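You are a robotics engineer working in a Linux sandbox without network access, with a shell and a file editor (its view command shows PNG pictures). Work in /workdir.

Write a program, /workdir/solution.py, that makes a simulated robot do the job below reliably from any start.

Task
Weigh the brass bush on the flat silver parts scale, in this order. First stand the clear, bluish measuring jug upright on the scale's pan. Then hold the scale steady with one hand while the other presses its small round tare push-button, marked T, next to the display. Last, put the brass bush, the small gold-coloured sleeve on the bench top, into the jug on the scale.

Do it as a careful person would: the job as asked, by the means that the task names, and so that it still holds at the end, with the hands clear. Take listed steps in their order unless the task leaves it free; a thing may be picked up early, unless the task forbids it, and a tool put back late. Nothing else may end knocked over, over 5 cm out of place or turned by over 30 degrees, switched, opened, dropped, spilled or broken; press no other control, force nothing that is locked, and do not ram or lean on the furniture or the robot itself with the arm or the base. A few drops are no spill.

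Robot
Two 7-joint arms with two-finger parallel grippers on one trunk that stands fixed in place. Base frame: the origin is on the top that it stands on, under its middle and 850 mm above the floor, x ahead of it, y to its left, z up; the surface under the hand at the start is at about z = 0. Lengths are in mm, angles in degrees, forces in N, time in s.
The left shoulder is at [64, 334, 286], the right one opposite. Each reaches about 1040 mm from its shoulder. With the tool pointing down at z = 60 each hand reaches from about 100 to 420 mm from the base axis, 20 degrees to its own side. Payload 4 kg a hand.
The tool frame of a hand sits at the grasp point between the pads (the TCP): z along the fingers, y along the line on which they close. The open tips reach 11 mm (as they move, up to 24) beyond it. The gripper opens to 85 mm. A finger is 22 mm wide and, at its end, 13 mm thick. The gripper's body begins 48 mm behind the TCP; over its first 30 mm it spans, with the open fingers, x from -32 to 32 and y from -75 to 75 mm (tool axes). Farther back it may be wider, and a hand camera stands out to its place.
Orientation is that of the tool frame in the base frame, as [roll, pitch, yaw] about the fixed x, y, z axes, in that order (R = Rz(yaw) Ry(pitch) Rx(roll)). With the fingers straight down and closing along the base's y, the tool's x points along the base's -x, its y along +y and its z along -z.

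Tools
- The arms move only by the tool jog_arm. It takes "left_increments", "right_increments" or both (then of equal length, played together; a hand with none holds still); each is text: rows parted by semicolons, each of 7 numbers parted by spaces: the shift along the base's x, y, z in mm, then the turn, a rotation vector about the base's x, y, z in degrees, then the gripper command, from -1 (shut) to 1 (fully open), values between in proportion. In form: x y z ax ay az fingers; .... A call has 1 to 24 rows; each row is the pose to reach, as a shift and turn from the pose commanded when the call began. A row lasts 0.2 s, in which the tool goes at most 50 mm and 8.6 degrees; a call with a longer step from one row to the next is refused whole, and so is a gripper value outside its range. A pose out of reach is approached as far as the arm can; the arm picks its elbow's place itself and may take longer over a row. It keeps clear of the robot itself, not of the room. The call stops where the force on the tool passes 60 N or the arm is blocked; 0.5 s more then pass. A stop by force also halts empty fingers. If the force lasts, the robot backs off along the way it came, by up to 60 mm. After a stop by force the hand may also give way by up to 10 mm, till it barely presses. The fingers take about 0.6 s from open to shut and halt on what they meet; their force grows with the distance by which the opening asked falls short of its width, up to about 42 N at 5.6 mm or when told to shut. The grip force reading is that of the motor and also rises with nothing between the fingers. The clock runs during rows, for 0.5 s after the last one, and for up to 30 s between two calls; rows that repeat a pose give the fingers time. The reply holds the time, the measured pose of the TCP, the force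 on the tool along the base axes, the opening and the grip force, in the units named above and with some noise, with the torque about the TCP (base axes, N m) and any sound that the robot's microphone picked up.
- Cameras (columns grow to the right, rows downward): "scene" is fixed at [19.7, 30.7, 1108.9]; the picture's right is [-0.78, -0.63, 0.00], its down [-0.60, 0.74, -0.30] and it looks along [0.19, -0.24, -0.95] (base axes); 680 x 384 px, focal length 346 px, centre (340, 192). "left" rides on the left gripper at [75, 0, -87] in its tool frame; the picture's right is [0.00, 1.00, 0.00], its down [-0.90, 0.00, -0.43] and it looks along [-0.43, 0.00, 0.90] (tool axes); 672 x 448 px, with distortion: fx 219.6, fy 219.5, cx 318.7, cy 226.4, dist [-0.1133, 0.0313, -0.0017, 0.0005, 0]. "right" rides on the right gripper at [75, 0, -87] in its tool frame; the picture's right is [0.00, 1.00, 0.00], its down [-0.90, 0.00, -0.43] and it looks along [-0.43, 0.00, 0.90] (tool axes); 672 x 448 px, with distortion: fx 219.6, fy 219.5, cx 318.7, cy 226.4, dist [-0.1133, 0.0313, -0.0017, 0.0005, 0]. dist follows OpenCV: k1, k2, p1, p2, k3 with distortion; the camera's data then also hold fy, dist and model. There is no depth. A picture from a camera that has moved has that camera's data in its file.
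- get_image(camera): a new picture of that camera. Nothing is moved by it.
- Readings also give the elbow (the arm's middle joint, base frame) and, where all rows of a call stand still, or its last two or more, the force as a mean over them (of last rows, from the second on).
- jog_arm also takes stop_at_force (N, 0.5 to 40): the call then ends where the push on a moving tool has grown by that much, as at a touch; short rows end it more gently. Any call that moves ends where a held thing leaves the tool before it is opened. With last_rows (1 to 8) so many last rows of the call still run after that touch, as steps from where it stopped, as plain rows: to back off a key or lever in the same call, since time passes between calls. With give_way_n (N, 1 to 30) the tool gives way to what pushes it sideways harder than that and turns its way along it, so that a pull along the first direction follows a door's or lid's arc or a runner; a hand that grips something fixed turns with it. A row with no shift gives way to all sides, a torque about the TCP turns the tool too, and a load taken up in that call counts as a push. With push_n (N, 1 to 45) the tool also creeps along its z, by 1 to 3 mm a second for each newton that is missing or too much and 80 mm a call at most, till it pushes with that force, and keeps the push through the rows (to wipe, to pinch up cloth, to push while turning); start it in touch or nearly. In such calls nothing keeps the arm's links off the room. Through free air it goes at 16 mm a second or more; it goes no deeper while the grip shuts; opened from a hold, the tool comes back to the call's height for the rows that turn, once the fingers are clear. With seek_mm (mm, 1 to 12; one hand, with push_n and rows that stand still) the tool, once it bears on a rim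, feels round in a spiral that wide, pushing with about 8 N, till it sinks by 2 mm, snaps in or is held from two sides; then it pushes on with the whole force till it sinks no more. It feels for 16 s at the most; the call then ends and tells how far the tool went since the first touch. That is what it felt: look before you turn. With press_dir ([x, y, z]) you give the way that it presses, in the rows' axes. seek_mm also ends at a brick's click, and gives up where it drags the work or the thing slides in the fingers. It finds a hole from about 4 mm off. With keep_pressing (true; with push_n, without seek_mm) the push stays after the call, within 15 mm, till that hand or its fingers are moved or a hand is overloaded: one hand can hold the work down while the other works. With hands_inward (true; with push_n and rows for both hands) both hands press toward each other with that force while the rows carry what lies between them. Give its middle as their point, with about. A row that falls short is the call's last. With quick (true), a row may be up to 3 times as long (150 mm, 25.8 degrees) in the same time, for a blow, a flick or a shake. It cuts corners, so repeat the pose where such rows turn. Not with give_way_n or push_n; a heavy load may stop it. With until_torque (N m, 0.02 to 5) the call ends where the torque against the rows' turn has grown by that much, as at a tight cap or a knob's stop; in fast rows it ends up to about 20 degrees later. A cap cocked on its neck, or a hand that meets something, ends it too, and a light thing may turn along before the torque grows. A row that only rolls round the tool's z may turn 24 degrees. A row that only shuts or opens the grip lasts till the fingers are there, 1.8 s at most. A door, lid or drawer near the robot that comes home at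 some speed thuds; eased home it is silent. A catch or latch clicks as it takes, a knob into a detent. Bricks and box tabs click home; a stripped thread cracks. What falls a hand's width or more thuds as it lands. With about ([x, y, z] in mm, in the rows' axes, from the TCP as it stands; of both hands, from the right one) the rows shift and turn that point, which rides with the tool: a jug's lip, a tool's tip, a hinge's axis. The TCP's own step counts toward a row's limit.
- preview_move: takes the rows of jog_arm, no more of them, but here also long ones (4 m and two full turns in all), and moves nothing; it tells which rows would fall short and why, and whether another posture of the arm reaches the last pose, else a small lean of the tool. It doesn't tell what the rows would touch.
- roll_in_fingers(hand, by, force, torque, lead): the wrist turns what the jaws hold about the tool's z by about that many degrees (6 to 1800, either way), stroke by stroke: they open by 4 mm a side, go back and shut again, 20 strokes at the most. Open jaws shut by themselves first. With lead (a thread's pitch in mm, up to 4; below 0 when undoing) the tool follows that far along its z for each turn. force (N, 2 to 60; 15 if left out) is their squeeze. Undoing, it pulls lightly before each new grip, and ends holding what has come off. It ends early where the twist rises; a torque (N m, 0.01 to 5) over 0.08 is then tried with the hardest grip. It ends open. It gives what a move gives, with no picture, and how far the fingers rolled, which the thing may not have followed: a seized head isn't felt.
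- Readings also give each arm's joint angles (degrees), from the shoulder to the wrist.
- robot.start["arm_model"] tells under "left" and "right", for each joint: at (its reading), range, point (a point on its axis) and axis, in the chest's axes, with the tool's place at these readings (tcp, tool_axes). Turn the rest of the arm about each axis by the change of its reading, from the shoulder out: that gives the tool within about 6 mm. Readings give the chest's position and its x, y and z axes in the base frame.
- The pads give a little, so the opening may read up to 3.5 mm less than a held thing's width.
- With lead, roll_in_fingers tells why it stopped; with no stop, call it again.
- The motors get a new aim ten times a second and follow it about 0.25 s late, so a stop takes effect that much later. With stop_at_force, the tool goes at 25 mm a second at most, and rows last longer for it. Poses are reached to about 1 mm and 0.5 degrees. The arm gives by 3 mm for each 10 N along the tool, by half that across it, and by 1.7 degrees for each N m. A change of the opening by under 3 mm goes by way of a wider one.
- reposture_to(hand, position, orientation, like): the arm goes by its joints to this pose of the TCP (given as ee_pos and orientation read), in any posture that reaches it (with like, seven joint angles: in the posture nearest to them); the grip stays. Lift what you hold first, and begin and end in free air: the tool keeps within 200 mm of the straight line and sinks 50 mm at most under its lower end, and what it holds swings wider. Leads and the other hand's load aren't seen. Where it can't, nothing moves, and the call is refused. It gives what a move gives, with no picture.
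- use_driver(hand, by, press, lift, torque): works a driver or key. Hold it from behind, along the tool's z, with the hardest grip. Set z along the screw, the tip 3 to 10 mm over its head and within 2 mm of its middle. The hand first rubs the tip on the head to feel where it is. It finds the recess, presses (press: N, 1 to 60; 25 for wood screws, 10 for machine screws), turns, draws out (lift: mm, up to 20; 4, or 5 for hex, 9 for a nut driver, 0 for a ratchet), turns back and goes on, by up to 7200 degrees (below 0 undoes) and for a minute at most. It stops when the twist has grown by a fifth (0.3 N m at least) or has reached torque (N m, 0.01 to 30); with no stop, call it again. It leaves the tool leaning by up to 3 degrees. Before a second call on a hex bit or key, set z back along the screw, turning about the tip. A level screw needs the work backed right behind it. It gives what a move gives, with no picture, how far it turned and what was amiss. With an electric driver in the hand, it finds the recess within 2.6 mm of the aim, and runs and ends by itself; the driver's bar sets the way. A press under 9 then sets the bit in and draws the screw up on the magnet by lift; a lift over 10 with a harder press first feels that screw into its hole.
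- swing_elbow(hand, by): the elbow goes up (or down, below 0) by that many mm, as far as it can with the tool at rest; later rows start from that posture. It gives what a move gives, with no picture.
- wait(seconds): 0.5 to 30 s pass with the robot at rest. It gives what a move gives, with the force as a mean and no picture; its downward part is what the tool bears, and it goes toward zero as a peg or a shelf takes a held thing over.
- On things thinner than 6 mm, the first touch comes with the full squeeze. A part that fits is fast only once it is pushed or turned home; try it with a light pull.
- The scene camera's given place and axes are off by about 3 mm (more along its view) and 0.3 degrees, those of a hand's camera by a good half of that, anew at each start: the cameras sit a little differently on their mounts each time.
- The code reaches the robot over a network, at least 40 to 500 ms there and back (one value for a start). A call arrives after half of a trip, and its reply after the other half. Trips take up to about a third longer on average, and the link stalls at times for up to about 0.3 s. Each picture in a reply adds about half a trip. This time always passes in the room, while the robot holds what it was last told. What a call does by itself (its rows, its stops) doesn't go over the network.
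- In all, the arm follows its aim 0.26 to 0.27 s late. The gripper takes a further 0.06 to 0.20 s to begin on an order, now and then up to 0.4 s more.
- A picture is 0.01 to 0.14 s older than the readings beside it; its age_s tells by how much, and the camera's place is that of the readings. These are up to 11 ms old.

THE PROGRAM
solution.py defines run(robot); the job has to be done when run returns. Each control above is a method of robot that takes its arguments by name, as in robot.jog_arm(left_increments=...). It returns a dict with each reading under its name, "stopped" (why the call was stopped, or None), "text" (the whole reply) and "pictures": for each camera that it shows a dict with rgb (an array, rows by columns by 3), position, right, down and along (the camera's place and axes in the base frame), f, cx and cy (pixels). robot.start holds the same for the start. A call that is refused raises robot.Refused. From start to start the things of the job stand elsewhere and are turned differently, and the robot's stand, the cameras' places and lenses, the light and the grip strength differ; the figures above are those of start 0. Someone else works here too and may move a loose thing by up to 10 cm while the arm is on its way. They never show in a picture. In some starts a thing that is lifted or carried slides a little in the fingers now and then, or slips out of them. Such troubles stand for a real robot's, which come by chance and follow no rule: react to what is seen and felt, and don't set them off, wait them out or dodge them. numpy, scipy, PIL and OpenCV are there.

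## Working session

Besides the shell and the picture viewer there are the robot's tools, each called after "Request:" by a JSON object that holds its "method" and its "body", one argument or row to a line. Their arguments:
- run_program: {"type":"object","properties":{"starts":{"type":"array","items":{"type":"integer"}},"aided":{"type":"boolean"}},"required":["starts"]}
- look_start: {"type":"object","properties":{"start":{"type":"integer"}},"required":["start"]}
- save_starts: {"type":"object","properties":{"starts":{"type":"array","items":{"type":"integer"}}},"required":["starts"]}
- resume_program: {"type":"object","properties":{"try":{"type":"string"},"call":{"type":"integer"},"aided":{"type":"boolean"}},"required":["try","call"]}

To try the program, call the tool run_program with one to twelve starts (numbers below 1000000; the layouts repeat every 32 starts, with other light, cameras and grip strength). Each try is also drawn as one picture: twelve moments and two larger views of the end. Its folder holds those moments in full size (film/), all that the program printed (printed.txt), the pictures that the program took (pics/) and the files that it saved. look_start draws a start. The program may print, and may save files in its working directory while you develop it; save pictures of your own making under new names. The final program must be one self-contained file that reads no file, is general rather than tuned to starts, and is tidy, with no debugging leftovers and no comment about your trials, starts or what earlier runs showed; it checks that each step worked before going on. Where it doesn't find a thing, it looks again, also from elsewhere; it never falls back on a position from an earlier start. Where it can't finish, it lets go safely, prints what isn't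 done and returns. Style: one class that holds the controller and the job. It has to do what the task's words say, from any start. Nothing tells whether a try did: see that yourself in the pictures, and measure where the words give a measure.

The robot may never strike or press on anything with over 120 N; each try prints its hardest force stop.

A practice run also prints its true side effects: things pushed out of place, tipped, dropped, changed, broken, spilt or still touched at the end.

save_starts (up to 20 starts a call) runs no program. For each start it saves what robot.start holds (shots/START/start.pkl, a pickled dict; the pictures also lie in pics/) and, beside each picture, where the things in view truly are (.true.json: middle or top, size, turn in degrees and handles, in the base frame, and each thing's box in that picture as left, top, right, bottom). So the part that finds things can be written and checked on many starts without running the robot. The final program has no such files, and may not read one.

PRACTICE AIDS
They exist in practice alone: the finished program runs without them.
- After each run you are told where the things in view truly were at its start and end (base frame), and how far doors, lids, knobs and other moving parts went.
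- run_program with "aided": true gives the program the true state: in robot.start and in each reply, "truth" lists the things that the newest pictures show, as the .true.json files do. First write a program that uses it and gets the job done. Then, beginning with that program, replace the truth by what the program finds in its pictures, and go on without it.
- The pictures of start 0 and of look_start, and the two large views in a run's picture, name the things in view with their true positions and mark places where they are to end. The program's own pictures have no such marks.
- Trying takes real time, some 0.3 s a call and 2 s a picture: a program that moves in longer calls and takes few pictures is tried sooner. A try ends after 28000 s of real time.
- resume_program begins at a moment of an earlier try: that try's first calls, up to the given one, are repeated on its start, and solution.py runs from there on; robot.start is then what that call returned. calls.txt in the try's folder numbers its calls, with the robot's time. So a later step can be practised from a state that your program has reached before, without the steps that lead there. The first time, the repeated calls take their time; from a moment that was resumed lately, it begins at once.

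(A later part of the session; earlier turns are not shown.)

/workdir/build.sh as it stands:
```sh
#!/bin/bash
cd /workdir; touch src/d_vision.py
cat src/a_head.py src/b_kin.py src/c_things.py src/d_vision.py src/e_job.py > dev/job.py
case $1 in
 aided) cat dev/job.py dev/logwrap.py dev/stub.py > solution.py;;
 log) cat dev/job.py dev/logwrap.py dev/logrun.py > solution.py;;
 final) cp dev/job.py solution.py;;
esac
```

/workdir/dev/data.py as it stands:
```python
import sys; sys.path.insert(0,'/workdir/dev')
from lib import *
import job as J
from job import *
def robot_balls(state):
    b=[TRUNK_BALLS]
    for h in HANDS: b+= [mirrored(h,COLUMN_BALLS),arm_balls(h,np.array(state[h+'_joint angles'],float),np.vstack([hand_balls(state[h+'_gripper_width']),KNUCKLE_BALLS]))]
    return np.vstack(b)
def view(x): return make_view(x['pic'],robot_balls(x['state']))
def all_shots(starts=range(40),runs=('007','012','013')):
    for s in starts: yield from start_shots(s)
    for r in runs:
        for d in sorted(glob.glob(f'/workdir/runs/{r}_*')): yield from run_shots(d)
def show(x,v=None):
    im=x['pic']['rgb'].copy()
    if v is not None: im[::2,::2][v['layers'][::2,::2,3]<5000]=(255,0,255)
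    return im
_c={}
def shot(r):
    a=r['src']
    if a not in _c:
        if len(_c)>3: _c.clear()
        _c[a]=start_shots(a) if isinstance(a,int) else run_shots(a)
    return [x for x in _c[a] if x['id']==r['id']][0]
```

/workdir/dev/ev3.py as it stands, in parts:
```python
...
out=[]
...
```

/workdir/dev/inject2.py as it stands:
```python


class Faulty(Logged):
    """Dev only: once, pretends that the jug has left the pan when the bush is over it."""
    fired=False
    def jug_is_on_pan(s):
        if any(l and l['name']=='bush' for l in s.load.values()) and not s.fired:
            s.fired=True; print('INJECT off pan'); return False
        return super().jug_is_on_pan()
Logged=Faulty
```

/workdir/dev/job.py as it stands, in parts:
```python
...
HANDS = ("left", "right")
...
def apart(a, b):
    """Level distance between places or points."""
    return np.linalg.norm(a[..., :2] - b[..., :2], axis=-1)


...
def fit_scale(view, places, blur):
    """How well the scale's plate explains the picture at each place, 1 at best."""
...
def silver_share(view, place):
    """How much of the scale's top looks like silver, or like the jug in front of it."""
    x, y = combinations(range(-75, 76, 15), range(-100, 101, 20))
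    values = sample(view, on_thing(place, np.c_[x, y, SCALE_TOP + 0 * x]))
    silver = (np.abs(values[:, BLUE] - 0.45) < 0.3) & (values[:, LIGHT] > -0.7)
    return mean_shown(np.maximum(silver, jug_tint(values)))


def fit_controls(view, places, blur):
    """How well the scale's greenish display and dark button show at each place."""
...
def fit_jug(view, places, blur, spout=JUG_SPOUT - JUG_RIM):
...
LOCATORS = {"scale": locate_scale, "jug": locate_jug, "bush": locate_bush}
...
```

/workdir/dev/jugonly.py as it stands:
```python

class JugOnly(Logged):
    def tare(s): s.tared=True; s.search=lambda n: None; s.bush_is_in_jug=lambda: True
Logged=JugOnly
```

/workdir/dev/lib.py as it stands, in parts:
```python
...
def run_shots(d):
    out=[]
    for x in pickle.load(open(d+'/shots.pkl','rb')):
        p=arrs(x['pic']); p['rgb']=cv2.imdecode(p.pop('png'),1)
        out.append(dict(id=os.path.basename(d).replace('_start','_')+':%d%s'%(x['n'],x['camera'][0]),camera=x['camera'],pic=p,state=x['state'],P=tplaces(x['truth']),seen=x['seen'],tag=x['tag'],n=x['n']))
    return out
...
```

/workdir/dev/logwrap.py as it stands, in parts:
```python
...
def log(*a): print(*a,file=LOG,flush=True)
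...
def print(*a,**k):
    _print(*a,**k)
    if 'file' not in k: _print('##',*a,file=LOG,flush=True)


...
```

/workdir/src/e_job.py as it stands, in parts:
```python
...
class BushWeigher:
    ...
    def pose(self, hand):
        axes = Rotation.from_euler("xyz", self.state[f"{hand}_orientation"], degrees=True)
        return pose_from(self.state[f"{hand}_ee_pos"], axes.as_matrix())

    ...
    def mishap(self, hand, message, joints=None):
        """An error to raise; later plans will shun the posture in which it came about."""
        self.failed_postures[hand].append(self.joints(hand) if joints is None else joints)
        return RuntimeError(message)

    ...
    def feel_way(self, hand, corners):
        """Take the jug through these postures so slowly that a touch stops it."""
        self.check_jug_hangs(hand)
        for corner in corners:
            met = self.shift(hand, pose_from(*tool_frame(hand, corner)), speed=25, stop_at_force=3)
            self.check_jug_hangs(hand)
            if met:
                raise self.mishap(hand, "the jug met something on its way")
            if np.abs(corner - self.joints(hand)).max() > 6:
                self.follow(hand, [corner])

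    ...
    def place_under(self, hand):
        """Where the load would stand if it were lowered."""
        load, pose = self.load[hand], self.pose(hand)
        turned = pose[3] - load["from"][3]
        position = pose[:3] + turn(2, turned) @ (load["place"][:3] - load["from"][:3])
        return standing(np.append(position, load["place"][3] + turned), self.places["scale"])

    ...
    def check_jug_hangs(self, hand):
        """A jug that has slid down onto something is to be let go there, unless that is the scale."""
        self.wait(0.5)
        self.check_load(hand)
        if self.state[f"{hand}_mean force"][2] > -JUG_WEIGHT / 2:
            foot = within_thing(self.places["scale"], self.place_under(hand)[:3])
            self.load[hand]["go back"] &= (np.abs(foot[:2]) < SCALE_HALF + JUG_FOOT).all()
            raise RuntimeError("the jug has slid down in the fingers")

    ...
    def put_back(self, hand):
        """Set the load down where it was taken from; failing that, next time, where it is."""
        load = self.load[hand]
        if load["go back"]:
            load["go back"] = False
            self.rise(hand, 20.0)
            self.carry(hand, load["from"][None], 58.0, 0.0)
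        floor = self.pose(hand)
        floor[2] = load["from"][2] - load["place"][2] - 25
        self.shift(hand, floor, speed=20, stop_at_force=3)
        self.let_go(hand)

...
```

```bash
cd /workdir && cat > dev/jl.py <<'EOF'
"""jug-carry summary from logs"""
import sys,glob,re,numpy as np
for d in sorted(sum((glob.glob('/workdir/runs/'+p+'*') for p in sys.argv[1:]),[])):
    L=open(d+'/log.txt').read().split('\n'); out=[]; hand=None; on=False; tr=None
    for i,l in enumerate(L):
        m=re.match(r'\d+ t\d+ (jog|rep) (\w) \[(.*?)\] q \[(.*?)\]( dq=\d+)? F \[(.*?)\] w ([\d.]+) (.*)',l)
        if m:
            w=float(m[7])
            if 1.5<w<12 and not on: on=True; hand=m[2]; out.append('| GRIP w%.1f'%w)
            elif on and m[2]==hand and not 1.5<w<12: on=False; out.append('OPEN')
            elif on: out.append(('R' if m[1]=='rep' else 'j')+('!' if m[8].strip() else '')+'%d'%int(m[3].split()[2])+'(%.1f)'%w)
        m=re.match(r'\d+ wait \[(.*?)\] \[(.*?)\]',l)
        if m and on: out.append('F%.1f'%float(m[1 if hand=='l' else 2].split(',')[2]))
        m=re.match(r' +truth measuring jug \[(.*?)\] (\S+) (\S+)',l)
        if m and on: out.append('z%d/%s'%(float(m[1].split(',')[2]),m[3]))
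        if on and 'spot' in l: out.append('S'+''.join(c[0] for c in re.findall(r"'(scene|left|right)'",l))+('' if 'True' in l else '-FAIL'))
        if l.startswith('##') and 'Done' not in l: out.append('<'+l[3:50]+'>')
    print(d[-9:],' '.join(out))
EOF
python3 dev/jl.py 042; cat dev/ev3.py | head -50
```

```text
start2048 | GRIP w3.8 j150(3.8) z111/0 F-1.7 j150(3.8) z111/0 F-1.6 j149(3.8) z111/1 F-1.4 R150(3.8) j150(3.8) z111/0 F-1.7 Sr j150(3.8) j!129(3.8) z91/1 Sr OPEN
start2049 | GRIP w3.9 j150(7.3) z106/2 F-1.4 z109/0 j151(3.9) z110/0 F-1.7 z109/1 j150(3.9) z109/0 F-1.5 R150(3.9) j151(3.9) z110/1 F-1.6 R150(3.9) j150(3.9) z109/0 F-1.6 R150(3.9) Sr j151(3.9) z110/1 j!132(3.9) z91/1 Sr OPEN
start2050 | GRIP w4.0 z73/0 j151(4.0) z112/0 F-1.6 j150(4.0) z111/0 F-1.4 R151(4.0) j151(4.0) z112/0 F-1.4 R151(4.0) j150(4.0) z110/0 F-1.5 R150(4.0) Sr j149(4.0) j!130(4.0) z91/0 Sr OPEN
start2051 | GRIP w4.3 j152(4.3) z111/0 F-1.3 j150(4.3) z110/0 F-1.4 R151(4.3) j149(4.3) z109/0 F-1.5 R150(4.3) Sl j150(4.3) j!131(4.3) z91/0 Sl OPEN
start2052 | GRIP w3.5 j152(3.5) z112/0 F-1.8 j152(3.5) z111/0 F-1.6 R152(3.5) j150(3.5) z110/0 F-1.6 R151(3.5) j150(3.5) z110/0 F-1.4 R150(3.5) Sl j150(3.5) z111/1 j!131(3.5) z91/1 Sl OPEN
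start2053 <7 MOVED measuring jug [177.0, -61.0, 73.0] [124> <8 MOVED measuring jug [124.0, -89.0, 73.0] [89.> <Setback: the jug is not where it was seen befor> | GRIP w3.4 z73/1 j151(3.4) z110/1 F-1.5 j149(3.4) z109/1 F-1.4 j151(3.4) z111/0 F-1.5 j150(3.4) z110/1 F-1.6 Sl j150(3.4) j!131(3.4) z91/1 Sl OPEN
start2054 | GRIP w3.9 z73/0 j151(3.9) z111/0 F-1.5 j150(3.1) z108/0 F-1.5 R150(3.1) j150(3.1) z109/0 F-1.6 R150(3.1) Sr j150(3.1) z108/0 j!132(3.1) z91/0 Sr OPEN
start2055 | GRIP w4.2 j151(4.2) z110/0 F-1.6 j150(4.2) z110/0 F-1.3 j150(3.9) z110/1 F-1.6 R150(3.9) Sl j149(3.9) z110/2 j!132(3.9) z92/1 Sl OPEN
"""no-prior false positives and prior-shifted detection; ev3.py OUT RUNGLOB..."""
from data import *
out=[]
for a in sys.argv[2:]:
    srcs=[int(a[1:])] if a[0]=='s' else sorted(glob.glob('/workdir/runs/'+a))
    for d in srcs:
        for x in (start_shots(d) if isinstance(d,int) else run_shots(d)):
            v=view(x); P=x['P']; eye=v['position']
            for n,f in LOCATORS.items():
                p=f(v,{'scale':P['scale']} if n!='scale' and 'scale' in P else {})
                if p is not None and n in P:
                    out.append(dict(src=d,id=x['id'],name=n,err=float(apart(p,P[n])),ratio=float(apart(p,eye)/eye[2]),p=p,true=P[n],tag=x['tag']))
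            pickle.dump(out,open(sys.argv[1],'wb'))
```

```bash
cd /workdir && python3 dev/jl.py 034 035 | cut -c1-260; grep -n -A6 "^15 " runs/042_start2049/log.txt | cut -c1-170; cat dev/data.py
```

```text
start1047 | GRIP w5.2 OPEN <Setback: the jug slipped out of the left hand.> | GRIP w5.0 j185(5.0) z126/0 R186(5.0) z126/0 R185(5.0) z125/0 Sl j186(5.0) j!150(5.0) z91/1 Sl OPEN <rear hold> <Setback: the bush slipped out of the right hand> <Setback: the bush sl
start1061 | GRIP w4.7 z73/0 j186(4.7) z124/0 R185(4.7) z124/0 R184(4.7) z123/0 Sr j185(4.7) z124/0 j!152(4.7) z91/1 Sr OPEN | GRIP w9.9 j219(9.9) Sslr R330(9.9) R375(9.9) R397(9.9)
start1064 <8 MOVED measuring jug [195.0, -590.0, 73.0] [15> <Setback: the jug is not where it was seen befor> | GRIP w3.6 j184(3.6) z124/0 R184(3.6) z124/0 R185(3.6) z125/0 R185(3.6) z125/0 R185(3.6) z125/0 Sr j184(3.6) z124/1 j!151(3.6) z91/1 Sr OPEN <rear ho
start1066 | GRIP w5.1 j185(5.1) z125/0 R185(5.1) z125/0 R185(5.1) z125/0 Sl j185(5.1) j!150(5.1) z91/0 Sl OPEN <rear hold> <63 MOVED brass bush [102.0, 239.0, 16.0] [55.0,> <Setback: the bush is not where it was seen befo> | GRIP w10.4 j222(10.4) Sslr R397(0.2
start1068 | GRIP w4.2 j185(4.2) z124/0 R184(4.2) z123/0 R184(4.2) z124/0 Sr j185(4.2) j!152(4.2) z91/0 Sr OPEN | GRIP w9.9 j222(9.9) Sslr R329(9.9) R397(9.9)
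start1070 <11 MOVED measuring jug [159.0, 184.0, 73.0] [20> <Setback: the jug is not where it was seen befor> | GRIP w3.5 j185(3.5) z125/0 R445(3.5) z385/1 R454(3.5) z413/24 R446(3.5) z382/3 R445(2.7) z372/0 R185(2.7) z108/0 Sr-FAIL Ssl R185(2.7) z105/1 R185(2
start1073 | GRIP w3.9 z73/0 j186(3.9) z125/0 R186(3.9) z125/0 R185(3.9) z124/0 R185(3.9) z124/0 Sr j185(3.9) z125/1 j!152(3.9) z91/1 Sr OPEN | GRIP w10.2 j222(10.2) Sslr R329(10.2) R371(10.2) R397(10.2) R397(0.1)
start1078 | GRIP w4.7 z73/0 j186(4.7) z125/0 R186(4.7) z125/0 R186(4.7) z125/0 R185(4.7) z125/0 R185(4.7) z125/0 Sr j185(4.7) j!151(4.7) z91/0 Sr OPEN | GRIP w10.1 j231(10.1) Sslr R397(0.1) R397(10.1)
start1079 <12 MOVED measuring jug [53.0, -205.0, 73.0] [13> <Setback: the jug is not where it was seen befor> | GRIP w4.8 j185(4.8) z115/1 R185(3.1) z113/1 R185(3.1) z114/1 Sl j184(3.1) z112/1 j!163(3.1) z91/1 Sl OPEN <rear hold> | GRIP w9.7 j222(10.0) Sslr R3
start1081 | GRIP w2.8 z73/1 j185(2.8) z125/0 R186(2.8) z126/0 R185(2.8) z124/0 R185(2.8) z125/0 R186(2.8) z125/0 R185(2.8) z124/0 Sr j185(2.8) z125/1 j!152(2.8) z91/0 Sr OPEN | GRIP w10.1 j231(10.1) Sslr R397(0.2) R329(10.1) R397(10.1)
start1056 | GRIP w3.8 z73/0 j187(3.8) z125/0 R186(3.8) z124/0 R185(3.8) z124/0 R185(3.8) z123/1 Sr j185(3.8) j!152(3.8) z91/0 Sr OPEN <rear hold> <INJECT off pan> <Setback: the jug has left the middle of the pan> | GRIP w10.1 j220(10.1) Sslr R397(0.0) R329(10.
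start1058 | GRIP w3.6 j185(3.6) z124/0 R185(3.0) z118/1 R184(3.0) z118/1 R185(3.0) z118/1 Sr j186(3.0) j!158(3.0) z91/1 Sr OPEN <66 MOVED brass bush [45.0, -637.0, 16.0] [3.0, > <Setback: the bush is not where it was seen befo> <Setback: the bush slipped out o
start1067 <9 MOVED measuring jug [141.0, -158.0, 73.0] [81> <Setback: the jug is not where it was seen befor> | GRIP w4.2 j185(4.2) z125/0 R185(4.2) z125/0 R185(4.2) z125/1 Sl j186(4.2) z125/0 j!151(4.2) z91/0 Sl OPEN <rear hold> <INJECT off pan> <Setback: the
start1071 <lookout right scale+jug+bush> <lookout left jug> | GRIP w3.6 z73/0 j185(3.6) z124/1 R185(3.6) z124/1 R185(3.6) z123/1 R185(3.2) z119/2 Sr j184(3.2) z117/2 j!158(3.2) z92/2 Sr OPEN <rear hold> <lookout left display0> <INJECT off pan> <Setback: the ju
start1072 | GRIP w5.3 j187(8.2) z84/21 OPEN <Setback: the jug slipped out of the right hand.> | GRIP w4.1 j184(4.1) z125/0 R185(4.1) z126/0 R184(4.1) z125/0 R185(4.1) z126/0 R185(4.1) z126/0 Sr j185(4.1) z126/0 j!150(4.1) z91/0 Sr OPEN <INJECT off pan> <Setbac
start1077 | GRIP w3.5 z73/0 j185(3.5) z124/0 R185(3.5) z125/0 R185(3.5) z125/0 Sl j184(3.5) j!151(3.5) z91/0 Sl OPEN <rear hold> <Setback: the bush slipped out of the right hand> <INJECT off pan> <Setback: the jug has left the middle of the pan> | GRIP w10.2 j
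start1085 | GRIP w3.5 z73/0 j186(3.5) z125/0 R186(3.5) z126/0 R185(3.5) z125/0 Sr j185(3.5) j!152(3.5) z91/0 Sr OPEN <INJECT off pan> <Setback: the jug has left the middle of the pan> <Setback: the bush slipped out of the left hand.> <110 heard thud> <Setback:
start1087 <10 MOVED measuring jug [245.0, 201.0, 73.0] [20> <Setback: the jug is not where it was seen befor> | GRIP w4.1 j185(3.4) z112/1 R186(3.4) z112/1 R185(3.4) z112/0 Sr j186(3.4) z113/0 j!164(3.4) z91/0 Sr OPEN <93 heard thud> <Setback: the bush slipped
19:15 t34 jog r [315 -86 150] q [41 20 0 115 -4 48 -137] F [1 0 -1] w 7.3  
20-      truth measuring jug [257.0, -63.0, 106.0] 111.0 2
21-16 wait [0.09, 0.06, 0.25] [0.15, 0.39, -1.4] 
22-      truth measuring jug [254.0, -64.0, 109.0] 113.0 0
23-17 t42 jog r [304 -214 151] q [26 12 4 128 -4 45 -114] F [0 0 -1] w 3.9  
24-      truth measuring jug [242.0, -198.0, 110.0] 118.0 0
25-18 wait [0.19, 0.08, 0.08] [-0.15, 0.0, -1.74] 
import sys; sys.path.insert(0,'/workdir/dev')
from lib import *
import job as J
from job import *
def robot_balls(state):
    b=[TRUNK_BALLS]
    for h in HANDS: b+= [mirrored(h,COLUMN_BALLS),arm_balls(h,np.array(state[h+'_joint angles'],float),np.vstack([hand_balls(state[h+'_gripper_width']),KNUCKLE_BALLS]))]
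    return np.vstack(b)
def view(x): return make_view(x['pic'],robot_balls(x['state']))
def all_shots(starts=range(40),runs=('007','012','013')):
    for s in starts: yield from start_shots(s)
    for r in runs:
        for d in sorted(glob.glob(f'/workdir/runs/{r}_*')): yield from run_shots(d)
def show(x,v=None):
    im=x['pic']['rgb'].copy()
    if v is not None: im[::2,::2][v['layers'][::2,::2,3]<5000]=(255,0,255)
    return im
_c={}
def shot(r):
    a=r['src']
    if a not in _c:
        if len(_c)>3: _c.clear()
        _c[a]=start_shots(a) if isinstance(a,int) else run_shots(a)
    return [x for x in _c[a] if x['id']==r['id']][0]
```

```bash
cd /workdir && cat > dev/vl.py <<'EOF'
"""spot errors against truth, from logs: jug at the bottom of the pinch, scale while the jug is held"""
import sys; sys.path.insert(0,'/workdir/dev')
from data import *
for d in sorted(sum((glob.glob('/workdir/runs/'+p+'*') for p in sys.argv[1:]),[])):
    out=[]
    for x in run_shots(d):
        c=x['camera'] if 'camera' in x else x['id']
        if x['tag'] not in('jug','scale'): continue
        z=x['pic']['position'][2]
        if z>260: continue
        v=view(x); P=x['P']; n=x['tag']
        if n=='scale' and not any(1.5<x['state'][h+'_gripper_width']<12 for h in HANDS): continue
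        K={k:p+[3,-3,0,1] for k,p in P.items() if n=='jug' or k!='jug'}
        p=LOCATORS[n](v,K)
        if p is None: out.append(f'{n}@{z:.0f}:None'); continue
        f=(fit_jug(v,p[None],4)[0],) if n=='jug' else (fit_scale(v,p[None],3)[0],fit_controls(v,p[None],2)[0],silver_share(v,p))
        out.append(f'{n}@{z:.0f}:e{apart(p,P[n]):.1f}'+str(np.round(f,2).tolist()))
    print(d[-9:],' '.join(out))
EOF
cd dev && export OMP_NUM_THREADS=1 OPENBLAS_NUM_THREADS=1 && python3 vl.py 042
```

```text
start2048 jug@199:e2.6[0.81] scale@237:e1.7[0.65, 0.16, 0.96] scale@217:e0.4[0.76, 0.1, 0.97]
start2049 jug@200:e1.7[0.72] scale@237:e1.5[0.95, 0.59, 0.99] scale@220:e1.3[0.96, 0.62, 0.99]
start2050 jug@200:e2.1[0.8] scale@238:e2.4[0.95, 0.68, 0.98] scale@218:e1.7[0.94, 0.66, 0.97]
start2051 jug@200:e2.0[0.73] scale@237:e2.7[0.95, 0.17, 0.95] scale@219:e2.4[0.94, 0.2, 0.96]
start2052 jug@200:e2.5[0.68] scale@238:e4.4[0.94, 0.51, 0.95] scale@218:e3.7[0.95, 0.42, 0.94]
start2053 jug@201:e2.1[0.84] scale@237:e3.0[0.91, 0.82, 0.94] scale@219:e3.0[0.92, 0.84, 0.94]
start2054 jug@200:e0.1[0.73] scale@237:e1.7[0.87, 0.12, 0.93] scale@220:e1.5[0.94, 0.11, 0.93]
start2055 jug@201:e0.8[0.69] scale@237:e1.5[0.94, 0.77, 1.0] scale@220:e0.8[0.94, 0.78, 1.0]
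```

```bash
cd /workdir && ./build.sh log && cat dev/jugonly.py >> solution.py; sed -n 1,8p runs/036_start2054/calls.txt runs/035_start1072/calls.txt | head -20
```

```text
1 0.1 s get_image
2 0.4 s get_image
3 0.7 s get_image
4 7.5 s jog_arm
5 10.3 s reposture_to
6 12.7 s reposture_to
7 14.9 s reposture_to
8 16.7 s reposture_to
```

Request:
{"method": "resume_program", "body": {
  "try": "036_start2054",
  "call": 4,
  "aided": true
}}

```text
start 2054: the program ran to its end; ended at 111 s after 58 calls; force stops 0; side effects: none; picture: runs/043_start2054/film.png
truly, at the start (base frame, mm): measuring jug middle [179.0, 86.0, 73.0], turned -132.0 degrees; parts scale pan top [262.0, 347.0, 18.0], turned -83.0 degrees; parts scale middle [244.0, 345.0, 9.0], turned -83.0 degrees; parts scale tare button middle [165.0, 280.0, 19.0], slid to -0.0 (shut 0.0, open 2.0); brass bush middle [75.0, 593.0, 16.0], turned -1.0 degrees; jug top [189.0, 97.0, 4.0], turned -132.0 degrees; steel parts dish middle [460.0, 130.0, 21.0], turned -90.0 degrees; washer middle [510.0, 0.0, 1.0], turned -90.0 degrees; washer middle [521.0, -34.0, 1.0], turned -90.0 degrees; washer middle [510.0, -68.0, 1.0], turned -90.0 degrees; lid middle [670.0, -220.0, 210.0], turned -90.0 degrees; spray degreaser trigger middle [658.0, 364.0, 225.0], turned to -0.0 degrees (shut 0.0, open 20.0); washer middle [622.0, 127.0, 15.0], turned 128.0 degrees; sponge middle [535.0, -230.0, 16.0]; nut middle [615.0, 158.0, 18.0], turned -121.0 degrees; nut middle [650.0, 113.0, 18.0], turned 139.0 degrees
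truly, at the end (base frame, mm): measuring jug middle [273.0, 355.0, 91.0], turned 35.0 degrees; parts scale pan top [262.0, 347.0, 18.0], turned -83.0 degrees; parts scale middle [244.0, 345.0, 9.0], turned -83.0 degrees; parts scale tare button middle [165.0, 280.0, 19.0], slid to -0.0 (shut 0.0, open 2.0); brass bush middle [75.0, 593.0, 16.0], turned -1.0 degrees; jug top [261.0, 347.0, 22.0], turned 35.0 degrees; spray degreaser trigger middle [658.0, 364.0, 225.0], turned to -0.0 degrees (shut 0.0, open 20.0); inspection card middle [430.0, 550.0, 1.0], turned -90.0 degrees; rubber stamp middle [530.0, 350.0, 39.0], turned -90.0 degrees; microfibre cloth middle [342.0, -292.0, 3.0]; aluminium slug middle [550.0, -350.0, 30.0], turned -90.0 degrees; ten millimetre gauge block middle [540.0, 461.0, 5.0], turned -83.0 degrees; twenty millimetre gauge block middle [540.0, 509.0, 5.0], turned -87.0 degrees; aluminium slug middle [586.0, -405.0, 30.0], turned -90.0 degrees; lid middle [670.0, -220.0, 210.0], turned -90.0 degrees; thirty millimetre gauge block middle [540.0, 557.0, 5.0], turned -91.0 degrees
truly, parts that move: parts scale tare button slides from 0 (shut) to 2 (open) mm: -0 at the start, -0 to -0 on the way, -0 at the end; spray degreaser trigger turns from 0 (shut) to 20 (open) degrees: -0 at the start, -0 to -0 on the way, -0 at the end
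Setback: the jug has slid down in the fingers.
Done.
```

Request:
{"method": "resume_program", "body": {
  "try": "035_start1072",
  "call": 4,
  "aided": true
}}

```text
start 1072: the program ran to its end; ended at 137 s after 63 calls; force stops 0; side effects: none; picture: runs/044_start1072/film.png
truly, at the start (base frame, mm): measuring jug middle [120.0, -588.0, 73.0], turned 72.0 degrees; parts scale pan top [209.0, -46.0, 18.0], turned -44.0 degrees; parts scale middle [197.0, -59.0, 9.0], turned -44.0 degrees; parts scale tare button middle [177.0, -159.0, 19.0], slid to -0.0 (shut 0.0, open 2.0); brass bush middle [164.0, 294.0, 16.0], turned 20.0 degrees; jug top [116.0, -602.0, 4.0], turned 72.0 degrees; spray degreaser trigger middle [657.0, -136.0, 225.0], turned to -0.0 degrees (shut 0.0, open 20.0)
truly, at the end (base frame, mm): measuring jug middle [202.0, -31.0, 91.0], turned 107.0 degrees; parts scale pan top [209.0, -46.0, 18.0], turned -44.0 degrees; parts scale middle [197.0, -59.0, 9.0], turned -44.0 degrees; parts scale tare button middle [177.0, -159.0, 19.0], slid to -0.0 (shut 0.0, open 2.0); brass bush middle [164.0, 294.0, 16.0], turned 20.0 degrees; jug top [207.0, -45.0, 22.0], turned 107.0 degrees; orange blank middle [330.0, 570.0, 69.0], turned 70.0 degrees; orange blank middle [330.0, 310.0, 69.0], turned 30.0 degrees; orange blank middle [522.0, 582.0, 73.0], turned -10.0 degrees; steel parts dish middle [460.0, -370.0, 21.0], turned -90.0 degrees; washer middle [510.0, -500.0, 1.0], turned -90.0 degrees; green plug gauge middle [520.0, 290.0, 64.0], turned -90.0 degrees; washer middle [521.0, -534.0, 1.0], turned -90.0 degrees; washer middle [510.0, -568.0, 1.0], turned -90.0 degrees; orange blank middle [655.0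, 455.0, 73.0], turned -50.0 degrees
truly, parts that move: parts scale tare button slides from 0 (shut) to 2 (open) mm: -0 at the start, -0 to -0 on the way, -0 at the end; spray degreaser trigger turns from 0 (shut) to 20 (open) degrees: -0 at the start, -0 to -0 on the way, -0 at the end; right bench drawer slides from 0 (shut) to 380 (open) mm: 0 at the start, 0 to 0 on the way, 0 at the end
Setback: the jug has slid down in the fingers.
Done.
```

Request:
{"method": "resume_program", "body": {
  "try": "034_start1047",
  "call": 4,
  "aided": true
}}

```text
start 1047: the program ran to its end; ended at 110 s after 55 calls; force stops 0; side effects: none; picture: runs/045_start1047/film.png
truly, at the start (base frame, mm): measuring jug middle [53.0, -205.0, 73.0], turned 0.0 degrees; parts scale pan top [254.0, -6.0, 18.0], turned -79.0 degrees; parts scale middle [236.0, -9.0, 9.0], turned -79.0 degrees; parts scale tare button middle [162.0, -79.0, 19.0], slid to -0.0 (shut 0.0, open 2.0); brass bush middle [166.0, 306.0, 16.0], turned 36.0 degrees; jug top [38.0, -205.0, 4.0], turned 0.0 degrees; spray degreaser trigger middle [607.0, 14.0, 225.0], turned to -0.0 degrees (shut 0.0, open 20.0); rubber stamp middle [480.0, 0.0, 39.0], turned -90.0 degrees; inspection card middle [380.0, 200.0, 1.0], turned -90.0 degrees; steel parts dish middle [410.0, -220.0, 21.0], turned -90.0 degrees; spray degreaser middle [620.0, -20.0, 135.0], turned -70.0 degrees; ten millimetre gauge block middle [490.0, 111.0, 5.0], turned -83.0 degrees; twenty millimetre gauge block middle [490.0, 159.0, 5.0], turned -87.0 degrees
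truly, at the end (base frame, mm): measuring jug middle [271.0, -4.0, 91.0], turned 11.0 degrees; parts scale pan top [254.0, -6.0, 18.0], turned -79.0 degrees; parts scale middle [236.0, -9.0, 9.0], turned -79.0 degrees; parts scale tare button middle [162.0, -79.0, 19.0], slid to -0.0 (shut 0.0, open 2.0); brass bush middle [166.0, 306.0, 16.0], turned 36.0 degrees; jug top [257.0, -7.0, 22.0], turned 11.0 degrees; orange blank middle [280.0, 460.0, 69.0], turned 30.0 degrees; green plug gauge middle [470.0, 440.0, 64.0], turned -90.0 degrees; red plug gauge middle [490.0, 340.0, 64.0], turned -90.0 degrees; washer middle [460.0, -418.0, 1.0], turned -90.0 degrees; washer middle [471.0, -384.0, 1.0], turned -90.0 degrees; sponge middle [485.0, -580.0, 16.0]; washer middle [460.0, -350.0, 1.0], turned -90.0 degrees; water bottle middle [620.0, -570.0, 107.0], turned -90.0 degrees; grey blank middle [620.0, 420.0, 69.0], turned -90.0 degrees; microfibre cloth middle [292.0, -642.0, 3.0]
truly, parts that move: parts scale tare button slides from 0 (shut) to 2 (open) mm: -0 at the start, -0 to -0 on the way, -0 at the end; spray degreaser trigger turns from 0 (shut) to 20 (open) degrees: -0 at the start, -0 to -0 on the way, -0 at the end
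Setback: the jug has slid down in the fingers.
Done.
```

Request:
{"method": "resume_program", "body": {
  "try": "013_start16",
  "call": 4,
  "aided": true
}}

```text
start 16: the program ran to its end; ended at 198 s after 90 calls; force stops 0; side effects: none; picture: runs/046_start16/film.png
truly, at the start (base frame, mm): measuring jug middle [120.0, -588.0, 73.0], turned 72.0 degrees; parts scale pan top [209.0, -46.0, 18.0], turned -44.0 degrees; parts scale middle [197.0, -59.0, 9.0], turned -44.0 degrees; parts scale tare button middle [177.0, -159.0, 19.0], slid to -0.0 (shut 0.0, open 2.0); brass bush middle [164.0, 294.0, 16.0], turned 20.0 degrees; jug top [116.0, -602.0, 4.0], turned 72.0 degrees; spray degreaser trigger middle [657.0, -136.0, 225.0], turned to -0.0 degrees (shut 0.0, open 20.0); rubber stamp middle [530.0, -150.0, 39.0], turned -90.0 degrees; ten millimetre gauge block middle [540.0, -39.0, 5.0], turned -83.0 degrees; spray degreaser middle [670.0, -170.0, 135.0], turned -70.0 degrees; twenty millimetre gauge block middle [540.0, 9.0, 5.0], turned -87.0 degrees; inspection card middle [430.0, 50.0, 1.0], turned -90.0 degrees; thirty millimetre gauge block middle [540.0, 57.0, 5.0], turned -91.0 degrees; fifty millimetre gauge block middle [540.0, 105.0, 5.0], turned -95.0 degrees; red plug gauge middle [540.0, 190.0, 64.0], turned -90.0 degrees; steel setting ring middle [650.0, 30.0, 11.0], turned -90.0 degrees
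truly, at the end (base frame, mm): measuring jug middle [198.0, -34.0, 91.0], turned 144.0 degrees; parts scale pan top [209.0, -45.0, 18.0], turned -44.0 degrees; parts scale middle [196.0, -58.0, 9.0], turned -44.0 degrees; parts scale tare button middle [175.0, -158.0, 19.0], slid to -0.0 (shut 0.0, open 2.0); brass bush middle [164.0, 294.0, 16.0], turned 20.0 degrees; jug top [209.0, -43.0, 22.0], turned 144.0 degrees; orange blank middle [330.0, 570.0, 69.0], turned 70.0 degrees; orange blank middle [330.0, 310.0, 69.0], turned 30.0 degrees; orange blank middle [522.0, 582.0, 73.0], turned -10.0 degrees; steel parts dish middle [460.0, -370.0, 21.0], turned -90.0 degrees; washer middle [510.0, -500.0, 1.0], turned -90.0 degrees; green plug gauge middle [520.0, 290.0, 64.0], turned -90.0 degrees; washer middle [521.0, -534.0, 1.0], turned -90.0 degrees; washer middle [510.0, -568.0, 1.0], turned -90.0 degrees; orange blank middle [655.0, 455.0, 73.0], turned -50.0 degrees
truly, parts that move: parts scale tare button slides from 0 (shut) to 2 (open) mm: -0 at the start, -0 to -0 on the way, -0 at the end; spray degreaser trigger turns from 0 (shut) to 20 (open) degrees: -0 at the start, -0 to -0 on the way, -0 at the end; right bench drawer slides from 0 (shut) to 380 (open) mm: 0 at the start, 0 to 0 on the way, 0 at the end
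6 MOVED measuring jug [120.0, -588.0, 73.0] [74.0, -611.0, 73.0] 0.0
Setback: the jug is not where it was seen before.
Setback: the jug met something on its way.
32 MOVED measuring jug [240.0, -188.0, 97.0] [229.0, -311.0, 97.0] -1.0
35 MOVED measuring jug [227.0, -311.0, 97.0] [195.0, -425.0, 97.0] 0.0
38 MOVED measuring jug [195.0, -425.0, 97.0] [136.0, -529.0, 97.0] -2.0
41 MOVED measuring jug [135.0, -529.0, 96.0] [57.0, -625.0, 96.0] 0.0
Done.
```

```bash
cd /workdir && python3 dev/jl.py 043 044 045 046
```

```text
start2054 | GRIP w3.9 j151(3.9) z111/0 F-1.5 j151(3.7) z73/1 F0.6 <Setback: the jug has slid down in the fingers.> j!150(3.7) OPEN | GRIP w5.1 j150(5.1) z111/0 F-1.5 j150(5.1) z106/0 F-1.6 R150(5.1) j151(5.1) z107/0 F-1.6 R149(5.1) Sr j150(5.1) j!134(5.1) z91/0 Sr OPEN
start1072 | GRIP w3.5 z73/0 j149(3.3) z102/1 F-1.7 j!150(3.6) z73/0 F-0.1 <Setback: the jug has slid down in the fingers.> j!150(3.6) OPEN | GRIP w4.1 j152(4.1) z111/0 F-1.3 j151(4.1) z110/0 F-1.7 R152(4.1) j151(4.1) z109/0 F-1.4 R151(4.1) j150(4.1) z109/0 F-1.8 R150(4.1) Sr j150(4.1) z109/0 j!131(4.1) z91/0 Sr OPEN
start1047 | GRIP w5.3 j150(5.3) z73/0 F1.9 <Setback: the jug has slid down in the fingers.> j!150(5.3) OPEN | GRIP w5.3 j150(5.3) z110/0 F-1.2 j150(5.3) z111/0 F-1.6 j151(5.3) z111/0 F-1.8 Sl j150(5.3) z110/0 j!130(5.3) z91/1 Sl OPEN
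6_start16 <6 MOVED measuring jug [120.0, -588.0, 73.0] [74> <Setback: the jug is not where it was seen befor> | GRIP w5.2 j150(5.2) z80/1 F-1.7 j149(4.2) z77/0 F-1.7 j149(4.2) z77/1 F-1.6 R150(4.2) j150(4.2) z79/0 F-1.7 R150(4.2) j!151(4.2) z77/6 F-1.7 <Setback: the jug met something on its way.> j171(4.2) z97/6 F-1.7 j170(4.2) z97/5 <32 MOVED measuring jug [240.0, -188.0, 97.0] [2> F-1.6 R170(4.2) j170(4.2) z97/5 <35 MOVED measuring jug [227.0, -311.0, 97.0] [1> F-1.4 R170(4.2) j170(4.2) z97/6 <38 MOVED measuring jug [195.0, -425.0, 97.0] [1> F-1.6 R170(4.2) j169(4.2) z96/6 <41 MOVED measuring jug [135.0, -529.0, 96.0] [5> F-1.5 R169(4.2) j!148(4.2) z76/5 OPEN | GRIP w4.6 j151(4.6) z111/0 F-1.7 j152(4.2) z111/2 F-1.4 R151(4.2) j151(4.2) z110/2 F-1.5 R151(4.2) j150(4.2) z109/2 F-1.8 R150(4.2) j150(4.2) z109/2 F-1.5 R150(4.2) j150(4.2) z109/2 F-1.5 R150(4.2) Sr j150(4.2) z109/2 j!133(4.2) z92/2 z92/1 Sr OPEN
```

```bash
cd /workdir && python3 - <<'EOF'
def sub(f,a,b):
    s=open(f).read(); assert s.count(a)==1,(f,a,s.count(a)); open(f,'w').write(s.replace(a,b))
e='src/e_job.py'
sub(e,'''                raise self.mishap(hand, "the jug met something on its way")
''','''                raise self.mishap(hand, "the jug met something on its way")
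            self.free_height[hand] = self.pose(hand)[2]
''')
sub(e,'''"""A jug that has slid down onto something is to be let go there, unless that is the scale."""''','''"""A jug that has slid down onto the bench is to be let go there, if clear of the scale."""''')
sub(e,'''"""Set the load down where it was taken from; failing that, next time, where it is."""''','''"""Set the load down where it was taken from or, if it is not to go back, where it is."""''')
EOF
cat > dev/inject3.py <<'EOF'

class Faulty2(Logged):
    fired2=False
    def check_jug_hangs(s,hand):
        if not s.fired2 and apart(s.place_under(hand),s.places['scale'])<110:
            s.fired2=True; print('INJECT slid over scale'); w=s.wait
            def fake(t):
                w(t); s.state={**s.state,hand+'_mean force':[0,0,0]}
            s.wait=fake
            try: return super().check_jug_hangs(hand)
            finally: del s.wait
        super().check_jug_hangs(hand)
Logged=Faulty2
EOF
./build.sh log && cat dev/inject2.py dev/inject3.py >> solution.py; awk 'length>102 {print FILENAME": "FNR": "length}' dev/job.py
```

```text
(no output)
```

Request:
{"method": "run_program", "body": {
  "starts": [1071,1079,1085,1076,1069],
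  "aided": true
}}

```text
start 1071: the program ran to its end; ended at 370 s after 171 calls; force stops 0; side effects: none; picture: runs/047_start1071/film.png
truly, at the start (base frame, mm): measuring jug middle [358.0, -352.0, 73.0], turned -87.0 degrees; parts scale pan top [215.0, 16.0, 18.0], turned -78.0 degrees; parts scale middle [197.0, 12.0, 9.0], turned -78.0 degrees; parts scale tare button middle [124.0, -59.0, 19.0], slid to -0.0 (shut 0.0, open 2.0); brass bush middle [426.0, 354.0, 16.0], turned 101.0 degrees; jug top [357.0, -337.0, 4.0], turned -87.0 degrees; spray degreaser trigger middle [657.0, 64.0, 225.0], turned to -0.0 degrees (shut 0.0, open 20.0); rubber stamp middle [530.0, 50.0, 39.0], turned -90.0 degrees
truly, at the end (base frame, mm): measuring jug middle [215.0, -5.0, 91.0], turned -100.0 degrees; parts scale pan top [215.0, 16.0, 18.0], turned -78.0 degrees; parts scale middle [197.0, 12.0, 9.0], turned -78.0 degrees; parts scale tare button middle [124.0, -59.0, 19.0], slid to -0.0 (shut 0.0, open 2.0); brass bush middle [221.0, 13.0, 38.0], turned 40.0 degrees; jug top [218.0, 9.0, 22.0], turned -100.0 degrees; orange blank middle [330.0, 510.0, 69.0], turned 30.0 degrees; lid middle [670.0, -520.0, 210.0], turned -90.0 degrees; green plug gauge middle [520.0, 490.0, 64.0], turned -90.0 degrees; microfibre cloth middle [342.0, -592.0, 3.0]; red plug gauge middle [540.0, 390.0, 64.0], turned -90.0 degrees; sponge middle [535.0, -530.0, 16.0]; washer middle [510.0, -368.0, 1.0], turned -90.0 degrees
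truly, parts that move: parts scale tare button slides from 0 (shut) to 2 (open) mm: -0 at the start, -0 to 1.6 on the way, -0 at the end; spray degreaser trigger turns from 0 (shut) to 20 (open) degrees: -0 at the start, -0 to -0 on the way, -0 at the end; right bench drawer slides from 0 (shut) to 380 (open) mm: 0 at the start, 0 to 0 on the way, 0 at the end
lookout right scale+jug+bush
lookout left jug
INJECT slid over scale
Setback: the jug has slid down in the fingers.
rear hold
lookout left display0
INJECT off pan
Setback: the jug has left the middle of the pan.
Done.

start 1079: the program ran to its end; ended at 323 s after 173 calls; force stops 0; side effects: none; picture: runs/047_start1079/film.png
truly, at the start (base frame, mm): measuring jug middle [53.0, -205.0, 73.0], turned 0.0 degrees; parts scale pan top [254.0, -6.0, 18.0], turned -79.0 degrees; parts scale middle [236.0, -9.0, 9.0], turned -79.0 degrees; parts scale tare button middle [162.0, -79.0, 19.0], slid to -0.0 (shut 0.0, open 2.0); brass bush middle [166.0, 306.0, 16.0], turned 36.0 degrees; jug top [38.0, -205.0, 4.0], turned 0.0 degrees; spray degreaser trigger middle [607.0, 14.0, 225.0], turned to -0.0 degrees (shut 0.0, open 20.0); spray degreaser middle [620.0, -20.0, 135.0], turned -70.0 degrees; rubber stamp middle [480.0, 0.0, 39.0], turned -90.0 degrees; ten millimetre gauge block middle [490.0, 111.0, 5.0], turned -83.0 degrees; steel parts dish middle [410.0, -220.0, 21.0], turned -90.0 degrees; twenty millimetre gauge block middle [490.0, 159.0, 5.0], turned -87.0 degrees; thirty millimetre gauge block middle [490.0, 207.0, 5.0], turned -91.0 degrees; washer middle [460.0, -350.0, 1.0], turned -90.0 degrees; inspection card middle [380.0, 200.0, 1.0], turned -90.0 degrees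; steel setting ring middle [600.0, 180.0, 11.0], turned -90.0 degrees
truly, at the end (base frame, mm): measuring jug middle [269.0, -5.0, 91.0], turned 14.0 degrees; parts scale pan top [254.0, -6.0, 18.0], turned -79.0 degrees; parts scale middle [236.0, -9.0, 9.0], turned -79.0 degrees; parts scale tare button middle [162.0, -79.0, 19.0], slid to -0.0 (shut 0.0, open 2.0); brass bush middle [253.0, -8.0, 38.0], turned -51.0 degrees; jug top [255.0, -8.0, 22.0], turned 14.0 degrees; orange blank middle [280.0, 460.0, 69.0], turned 30.0 degrees; lid middle [620.0, -570.0, 210.0], turned -90.0 degrees; green plug gauge middle [470.0, 440.0, 64.0], turned -90.0 degrees; red plug gauge middle [490.0, 340.0, 64.0], turned -90.0 degrees; washer middle [460.0, -418.0, 1.0], turned -90.0 degrees; washer middle [471.0, -384.0, 1.0], turned -90.0 degrees; sponge middle [485.0, -580.0, 16.0]; orange blank middle [280.0, 720.0, 69.0], turned 70.0 degrees; washer middle [460.0, -350.0, 1.0], turned -90.0 degrees; water bottle middle [620.0, -570.0, 107.0], turned -90.0 degrees
truly, parts that move: parts scale tare button slides from 0 (shut) to 2 (open) mm: -0 at the start, -0 to 1.5 on the way, -0 at the end; spray degreaser trigger turns from 0 (shut) to 20 (open) degrees: -0 at the start, -0 to -0 on the way, -0 at the end; right bench drawer slides from 0 (shut) to 380 (open) mm: 0 at the start, 0 to 0 on the way, 0 at the end; left bench drawer slides from 0 (shut) to 380 (open) mm: 0 at the start, 0 to 0 on the way, 0 at the end
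INJECT slid over scale
Setback: the jug has slid down in the fingers.
Setback: the jug has slid down in the fingers.
rear hold
Setback: the bush slipped out of the right hand.
INJECT off pan
Setback: the jug has left the middle of the pan.
Done.

start 1085: the program ran to its end; ended at 314 s after 168 calls; force stops 0; side effects: none; picture: runs/047_start1085/film.png
truly, at the start (base frame, mm): measuring jug middle [299.0, 103.0, 73.0], turned 109.0 degrees; parts scale pan top [272.0, -151.0, 18.0], turned 99.0 degrees; parts scale middle [290.0, -148.0, 9.0], turned 99.0 degrees; parts scale tare button middle [366.0, -80.0, 19.0], slid to -0.0 (shut 0.0, open 2.0); brass bush middle [89.0, -143.0, 16.0], turned 35.0 degrees; jug top [304.0, 89.0, 4.0], turned 109.0 degrees
truly, at the end (base frame, mm): measuring jug middle [256.0, -149.0, 91.0], turned 162.0 degrees; parts scale pan top [272.0, -151.0, 18.0], turned 99.0 degrees; parts scale middle [290.0, -148.0, 9.0], turned 99.0 degrees; parts scale tare button middle [366.0, -80.0, 19.0], slid to -0.0 (shut 0.0, open 2.0); brass bush middle [274.0, -147.0, 38.0], turned 66.0 degrees; jug top [270.0, -153.0, 22.0], turned 162.0 degrees
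truly, parts that move: parts scale tare button slides from 0 (shut) to 2 (open) mm: -0 at the start, -0 to 1.5 on the way, -0 at the end; left bench drawer slides from 0 (shut) to 380 (open) mm: 0 at the start, 0 to 0 on the way, 0 at the end
INJECT slid over scale
Setback: the jug has slid down in the fingers.
INJECT off pan
Setback: the jug has left the middle of the pan.
119 heard thud
Setback: the bush slipped out of the left hand.
Setback: the bush slipped out of the left hand.
Done.

start 1076: the program ran to its end; ended at 338 s after 156 calls; force stops 0; side effects: none; picture: runs/047_start1076/film.png
truly, at the start (base frame, mm): measuring jug middle [245.0, -360.0, 73.0], turned 37.0 degrees; parts scale pan top [269.0, -88.0, 18.0], turned -105.0 degrees; parts scale middle [252.0, -83.0, 9.0], turned -105.0 degrees; parts scale tare button middle [155.0, -114.0, 19.0], slid to -0.0 (shut 0.0, open 2.0); brass bush middle [145.0, 237.0, 16.0], turned 65.0 degrees; jug top [233.0, -369.0, 4.0], turned 37.0 degrees; spray degreaser trigger middle [657.0, -136.0, 225.0], turned to -0.0 degrees (shut 0.0, open 20.0); rubber stamp middle [530.0, -150.0, 39.0], turned -90.0 degrees; inspection card middle [430.0, 50.0, 1.0], turned -90.0 degrees; ten millimetre gauge block middle [540.0, -39.0, 5.0], turned -83.0 degrees; twenty millimetre gauge block middle [540.0, 9.0, 5.0], turned -87.0 degrees; spray degreaser middle [670.0, -170.0, 135.0], turned -70.0 degrees; thirty millimetre gauge block middle [540.0, 57.0, 5.0], turned -91.0 degrees; fifty millimetre gauge block middle [540.0, 105.0, 5.0], turned -95.0 degrees
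truly, at the end (base frame, mm): measuring jug middle [281.0, -83.0, 91.0], turned 14.0 degrees; parts scale pan top [269.0, -88.0, 18.0], turned -105.0 degrees; parts scale middle [252.0, -83.0, 9.0], turned -105.0 degrees; parts scale tare button middle [155.0, -114.0, 19.0], slid to -0.0 (shut 0.0, open 2.0); brass bush middle [267.0, -98.0, 38.0], turned 57.0 degrees; jug top [267.0, -86.0, 22.0], turned 14.0 degrees; orange blank middle [330.0, 570.0, 69.0], turned 70.0 degrees; orange blank middle [330.0, 310.0, 69.0], turned 30.0 degrees; orange blank middle [522.0, 582.0, 73.0], turned -10.0 degrees; steel parts dish middle [460.0, -370.0, 21.0], turned -90.0 degrees; washer middle [510.0, -500.0, 1.0], turned -90.0 degrees; green plug gauge middle [520.0, 290.0, 64.0], turned -90.0 degrees; washer middle [521.0, -534.0, 1.0], turned -90.0 degrees; washer middle [510.0, -568.0, 1.0], turned -90.0 degrees; orange blank middle [655.0, 455.0, 73.0], turned -50.0 degrees
truly, parts that move: parts scale tare button slides from 0 (shut) to 2 (open) mm: -0 at the start, -0 to 1.5 on the way, -0 at the end; spray degreaser trigger turns from 0 (shut) to 20 (open) degrees: -0 at the start, -0 to -0 on the way, -0 at the end; right bench drawer slides from 0 (shut) to 380 (open) mm: 0 at the start, 0 to 0 on the way, 0 at the end
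INJECT slid over scale
Setback: the jug has slid down in the fingers.
rear hold
lookout left display0
96 MOVED brass bush [145.0, 237.0, 16.0] [83.0, 218.0, 16.0] 3.0
97 MOVED brass bush [83.0, 218.0, 16.0] [59.0, 210.0, 16.0] 0.0
Setback: the bush is not where it was seen before.
INJECT off pan
Setback: the jug has left the middle of the pan.
Done.

start 1069: the program ran to its end; ended at 339 s after 157 calls; force stops 0; side effects: none; picture: runs/047_start1069/film.png
truly, at the start (base frame, mm): measuring jug middle [178.0, -130.0, 73.0], turned 80.0 degrees; parts scale pan top [253.0, 85.0, 18.0], turned -92.0 degrees; parts scale middle [235.0, 86.0, 9.0], turned -92.0 degrees; parts scale tare button middle [147.0, 35.0, 19.0], slid to -0.0 (shut 0.0, open 2.0); brass bush middle [328.0, 240.0, 16.0], turned 126.0 degrees; jug top [176.0, -144.0, 4.0], turned 80.0 degrees; spray degreaser trigger middle [657.0, 164.0, 225.0], turned to -0.0 degrees (shut 0.0, open 20.0); inspection card middle [430.0, 350.0, 1.0], turned -90.0 degrees; twenty millimetre gauge block middle [540.0, 309.0, 5.0], turned -87.0 degrees; thirty millimetre gauge block middle [540.0, 357.0, 5.0], turned -91.0 degrees; ten millimetre gauge block middle [540.0, 261.0, 5.0], turned -83.0 degrees; rubber stamp middle [530.0, 150.0, 39.0], turned -90.0 degrees; red plug gauge middle [540.0, 490.0, 64.0], turned -90.0 degrees; fifty millimetre gauge block middle [540.0, 405.0, 5.0], turned -95.0 degrees; spray degreaser middle [670.0, 130.0, 135.0], turned -70.0 degrees; steel setting ring middle [650.0, 330.0, 11.0], turned -90.0 degrees
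truly, at the end (base frame, mm): measuring jug middle [265.0, 91.0, 91.0], turned 32.0 degrees; parts scale pan top [253.0, 85.0, 18.0], turned -92.0 degrees; parts scale middle [235.0, 86.0, 9.0], turned -92.0 degrees; parts scale tare button middle [147.0, 35.0, 19.0], slid to -0.0 (shut 0.0, open 2.0); brass bush middle [250.0, 81.0, 38.0], turned -178.0 degrees; jug top [252.0, 83.0, 22.0], turned 32.0 degrees; orange blank middle [330.0, 610.0, 69.0], turned 30.0 degrees; lid middle [670.0, -420.0, 210.0], turned -90.0 degrees; microfibre cloth middle [342.0, -492.0, 3.0]; red plug gauge middle [540.0, 490.0, 64.0], turned -90.0 degrees; green plug gauge middle [520.0, 590.0, 64.0], turned -90.0 degrees; inspection card middle [430.0, 350.0, 1.0], turned -90.0 degrees; sponge middle [535.0, -430.0, 16.0]; aluminium slug middle [550.0, -550.0, 30.0], turned -90.0 degrees; fifty millimetre gauge block middle [540.0, 405.0, 5.0], turned -95.0 degrees
truly, parts that move: parts scale tare button slides from 0 (shut) to 2 (open) mm: -0 at the start, -0 to 1.8 on the way, -0 at the end; spray degreaser trigger turns from 0 (shut) to 20 (open) degrees: -0 at the start, -0 to -0 on the way, -0 at the end
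INJECT slid over scale
Setback: the jug has slid down in the fingers.
Setback: the jug has slid down in the fingers.
INJECT off pan
Setback: the jug has left the middle of the pan.
128 heard thud
Setback: the bush slipped out of the right hand.
Done.
```

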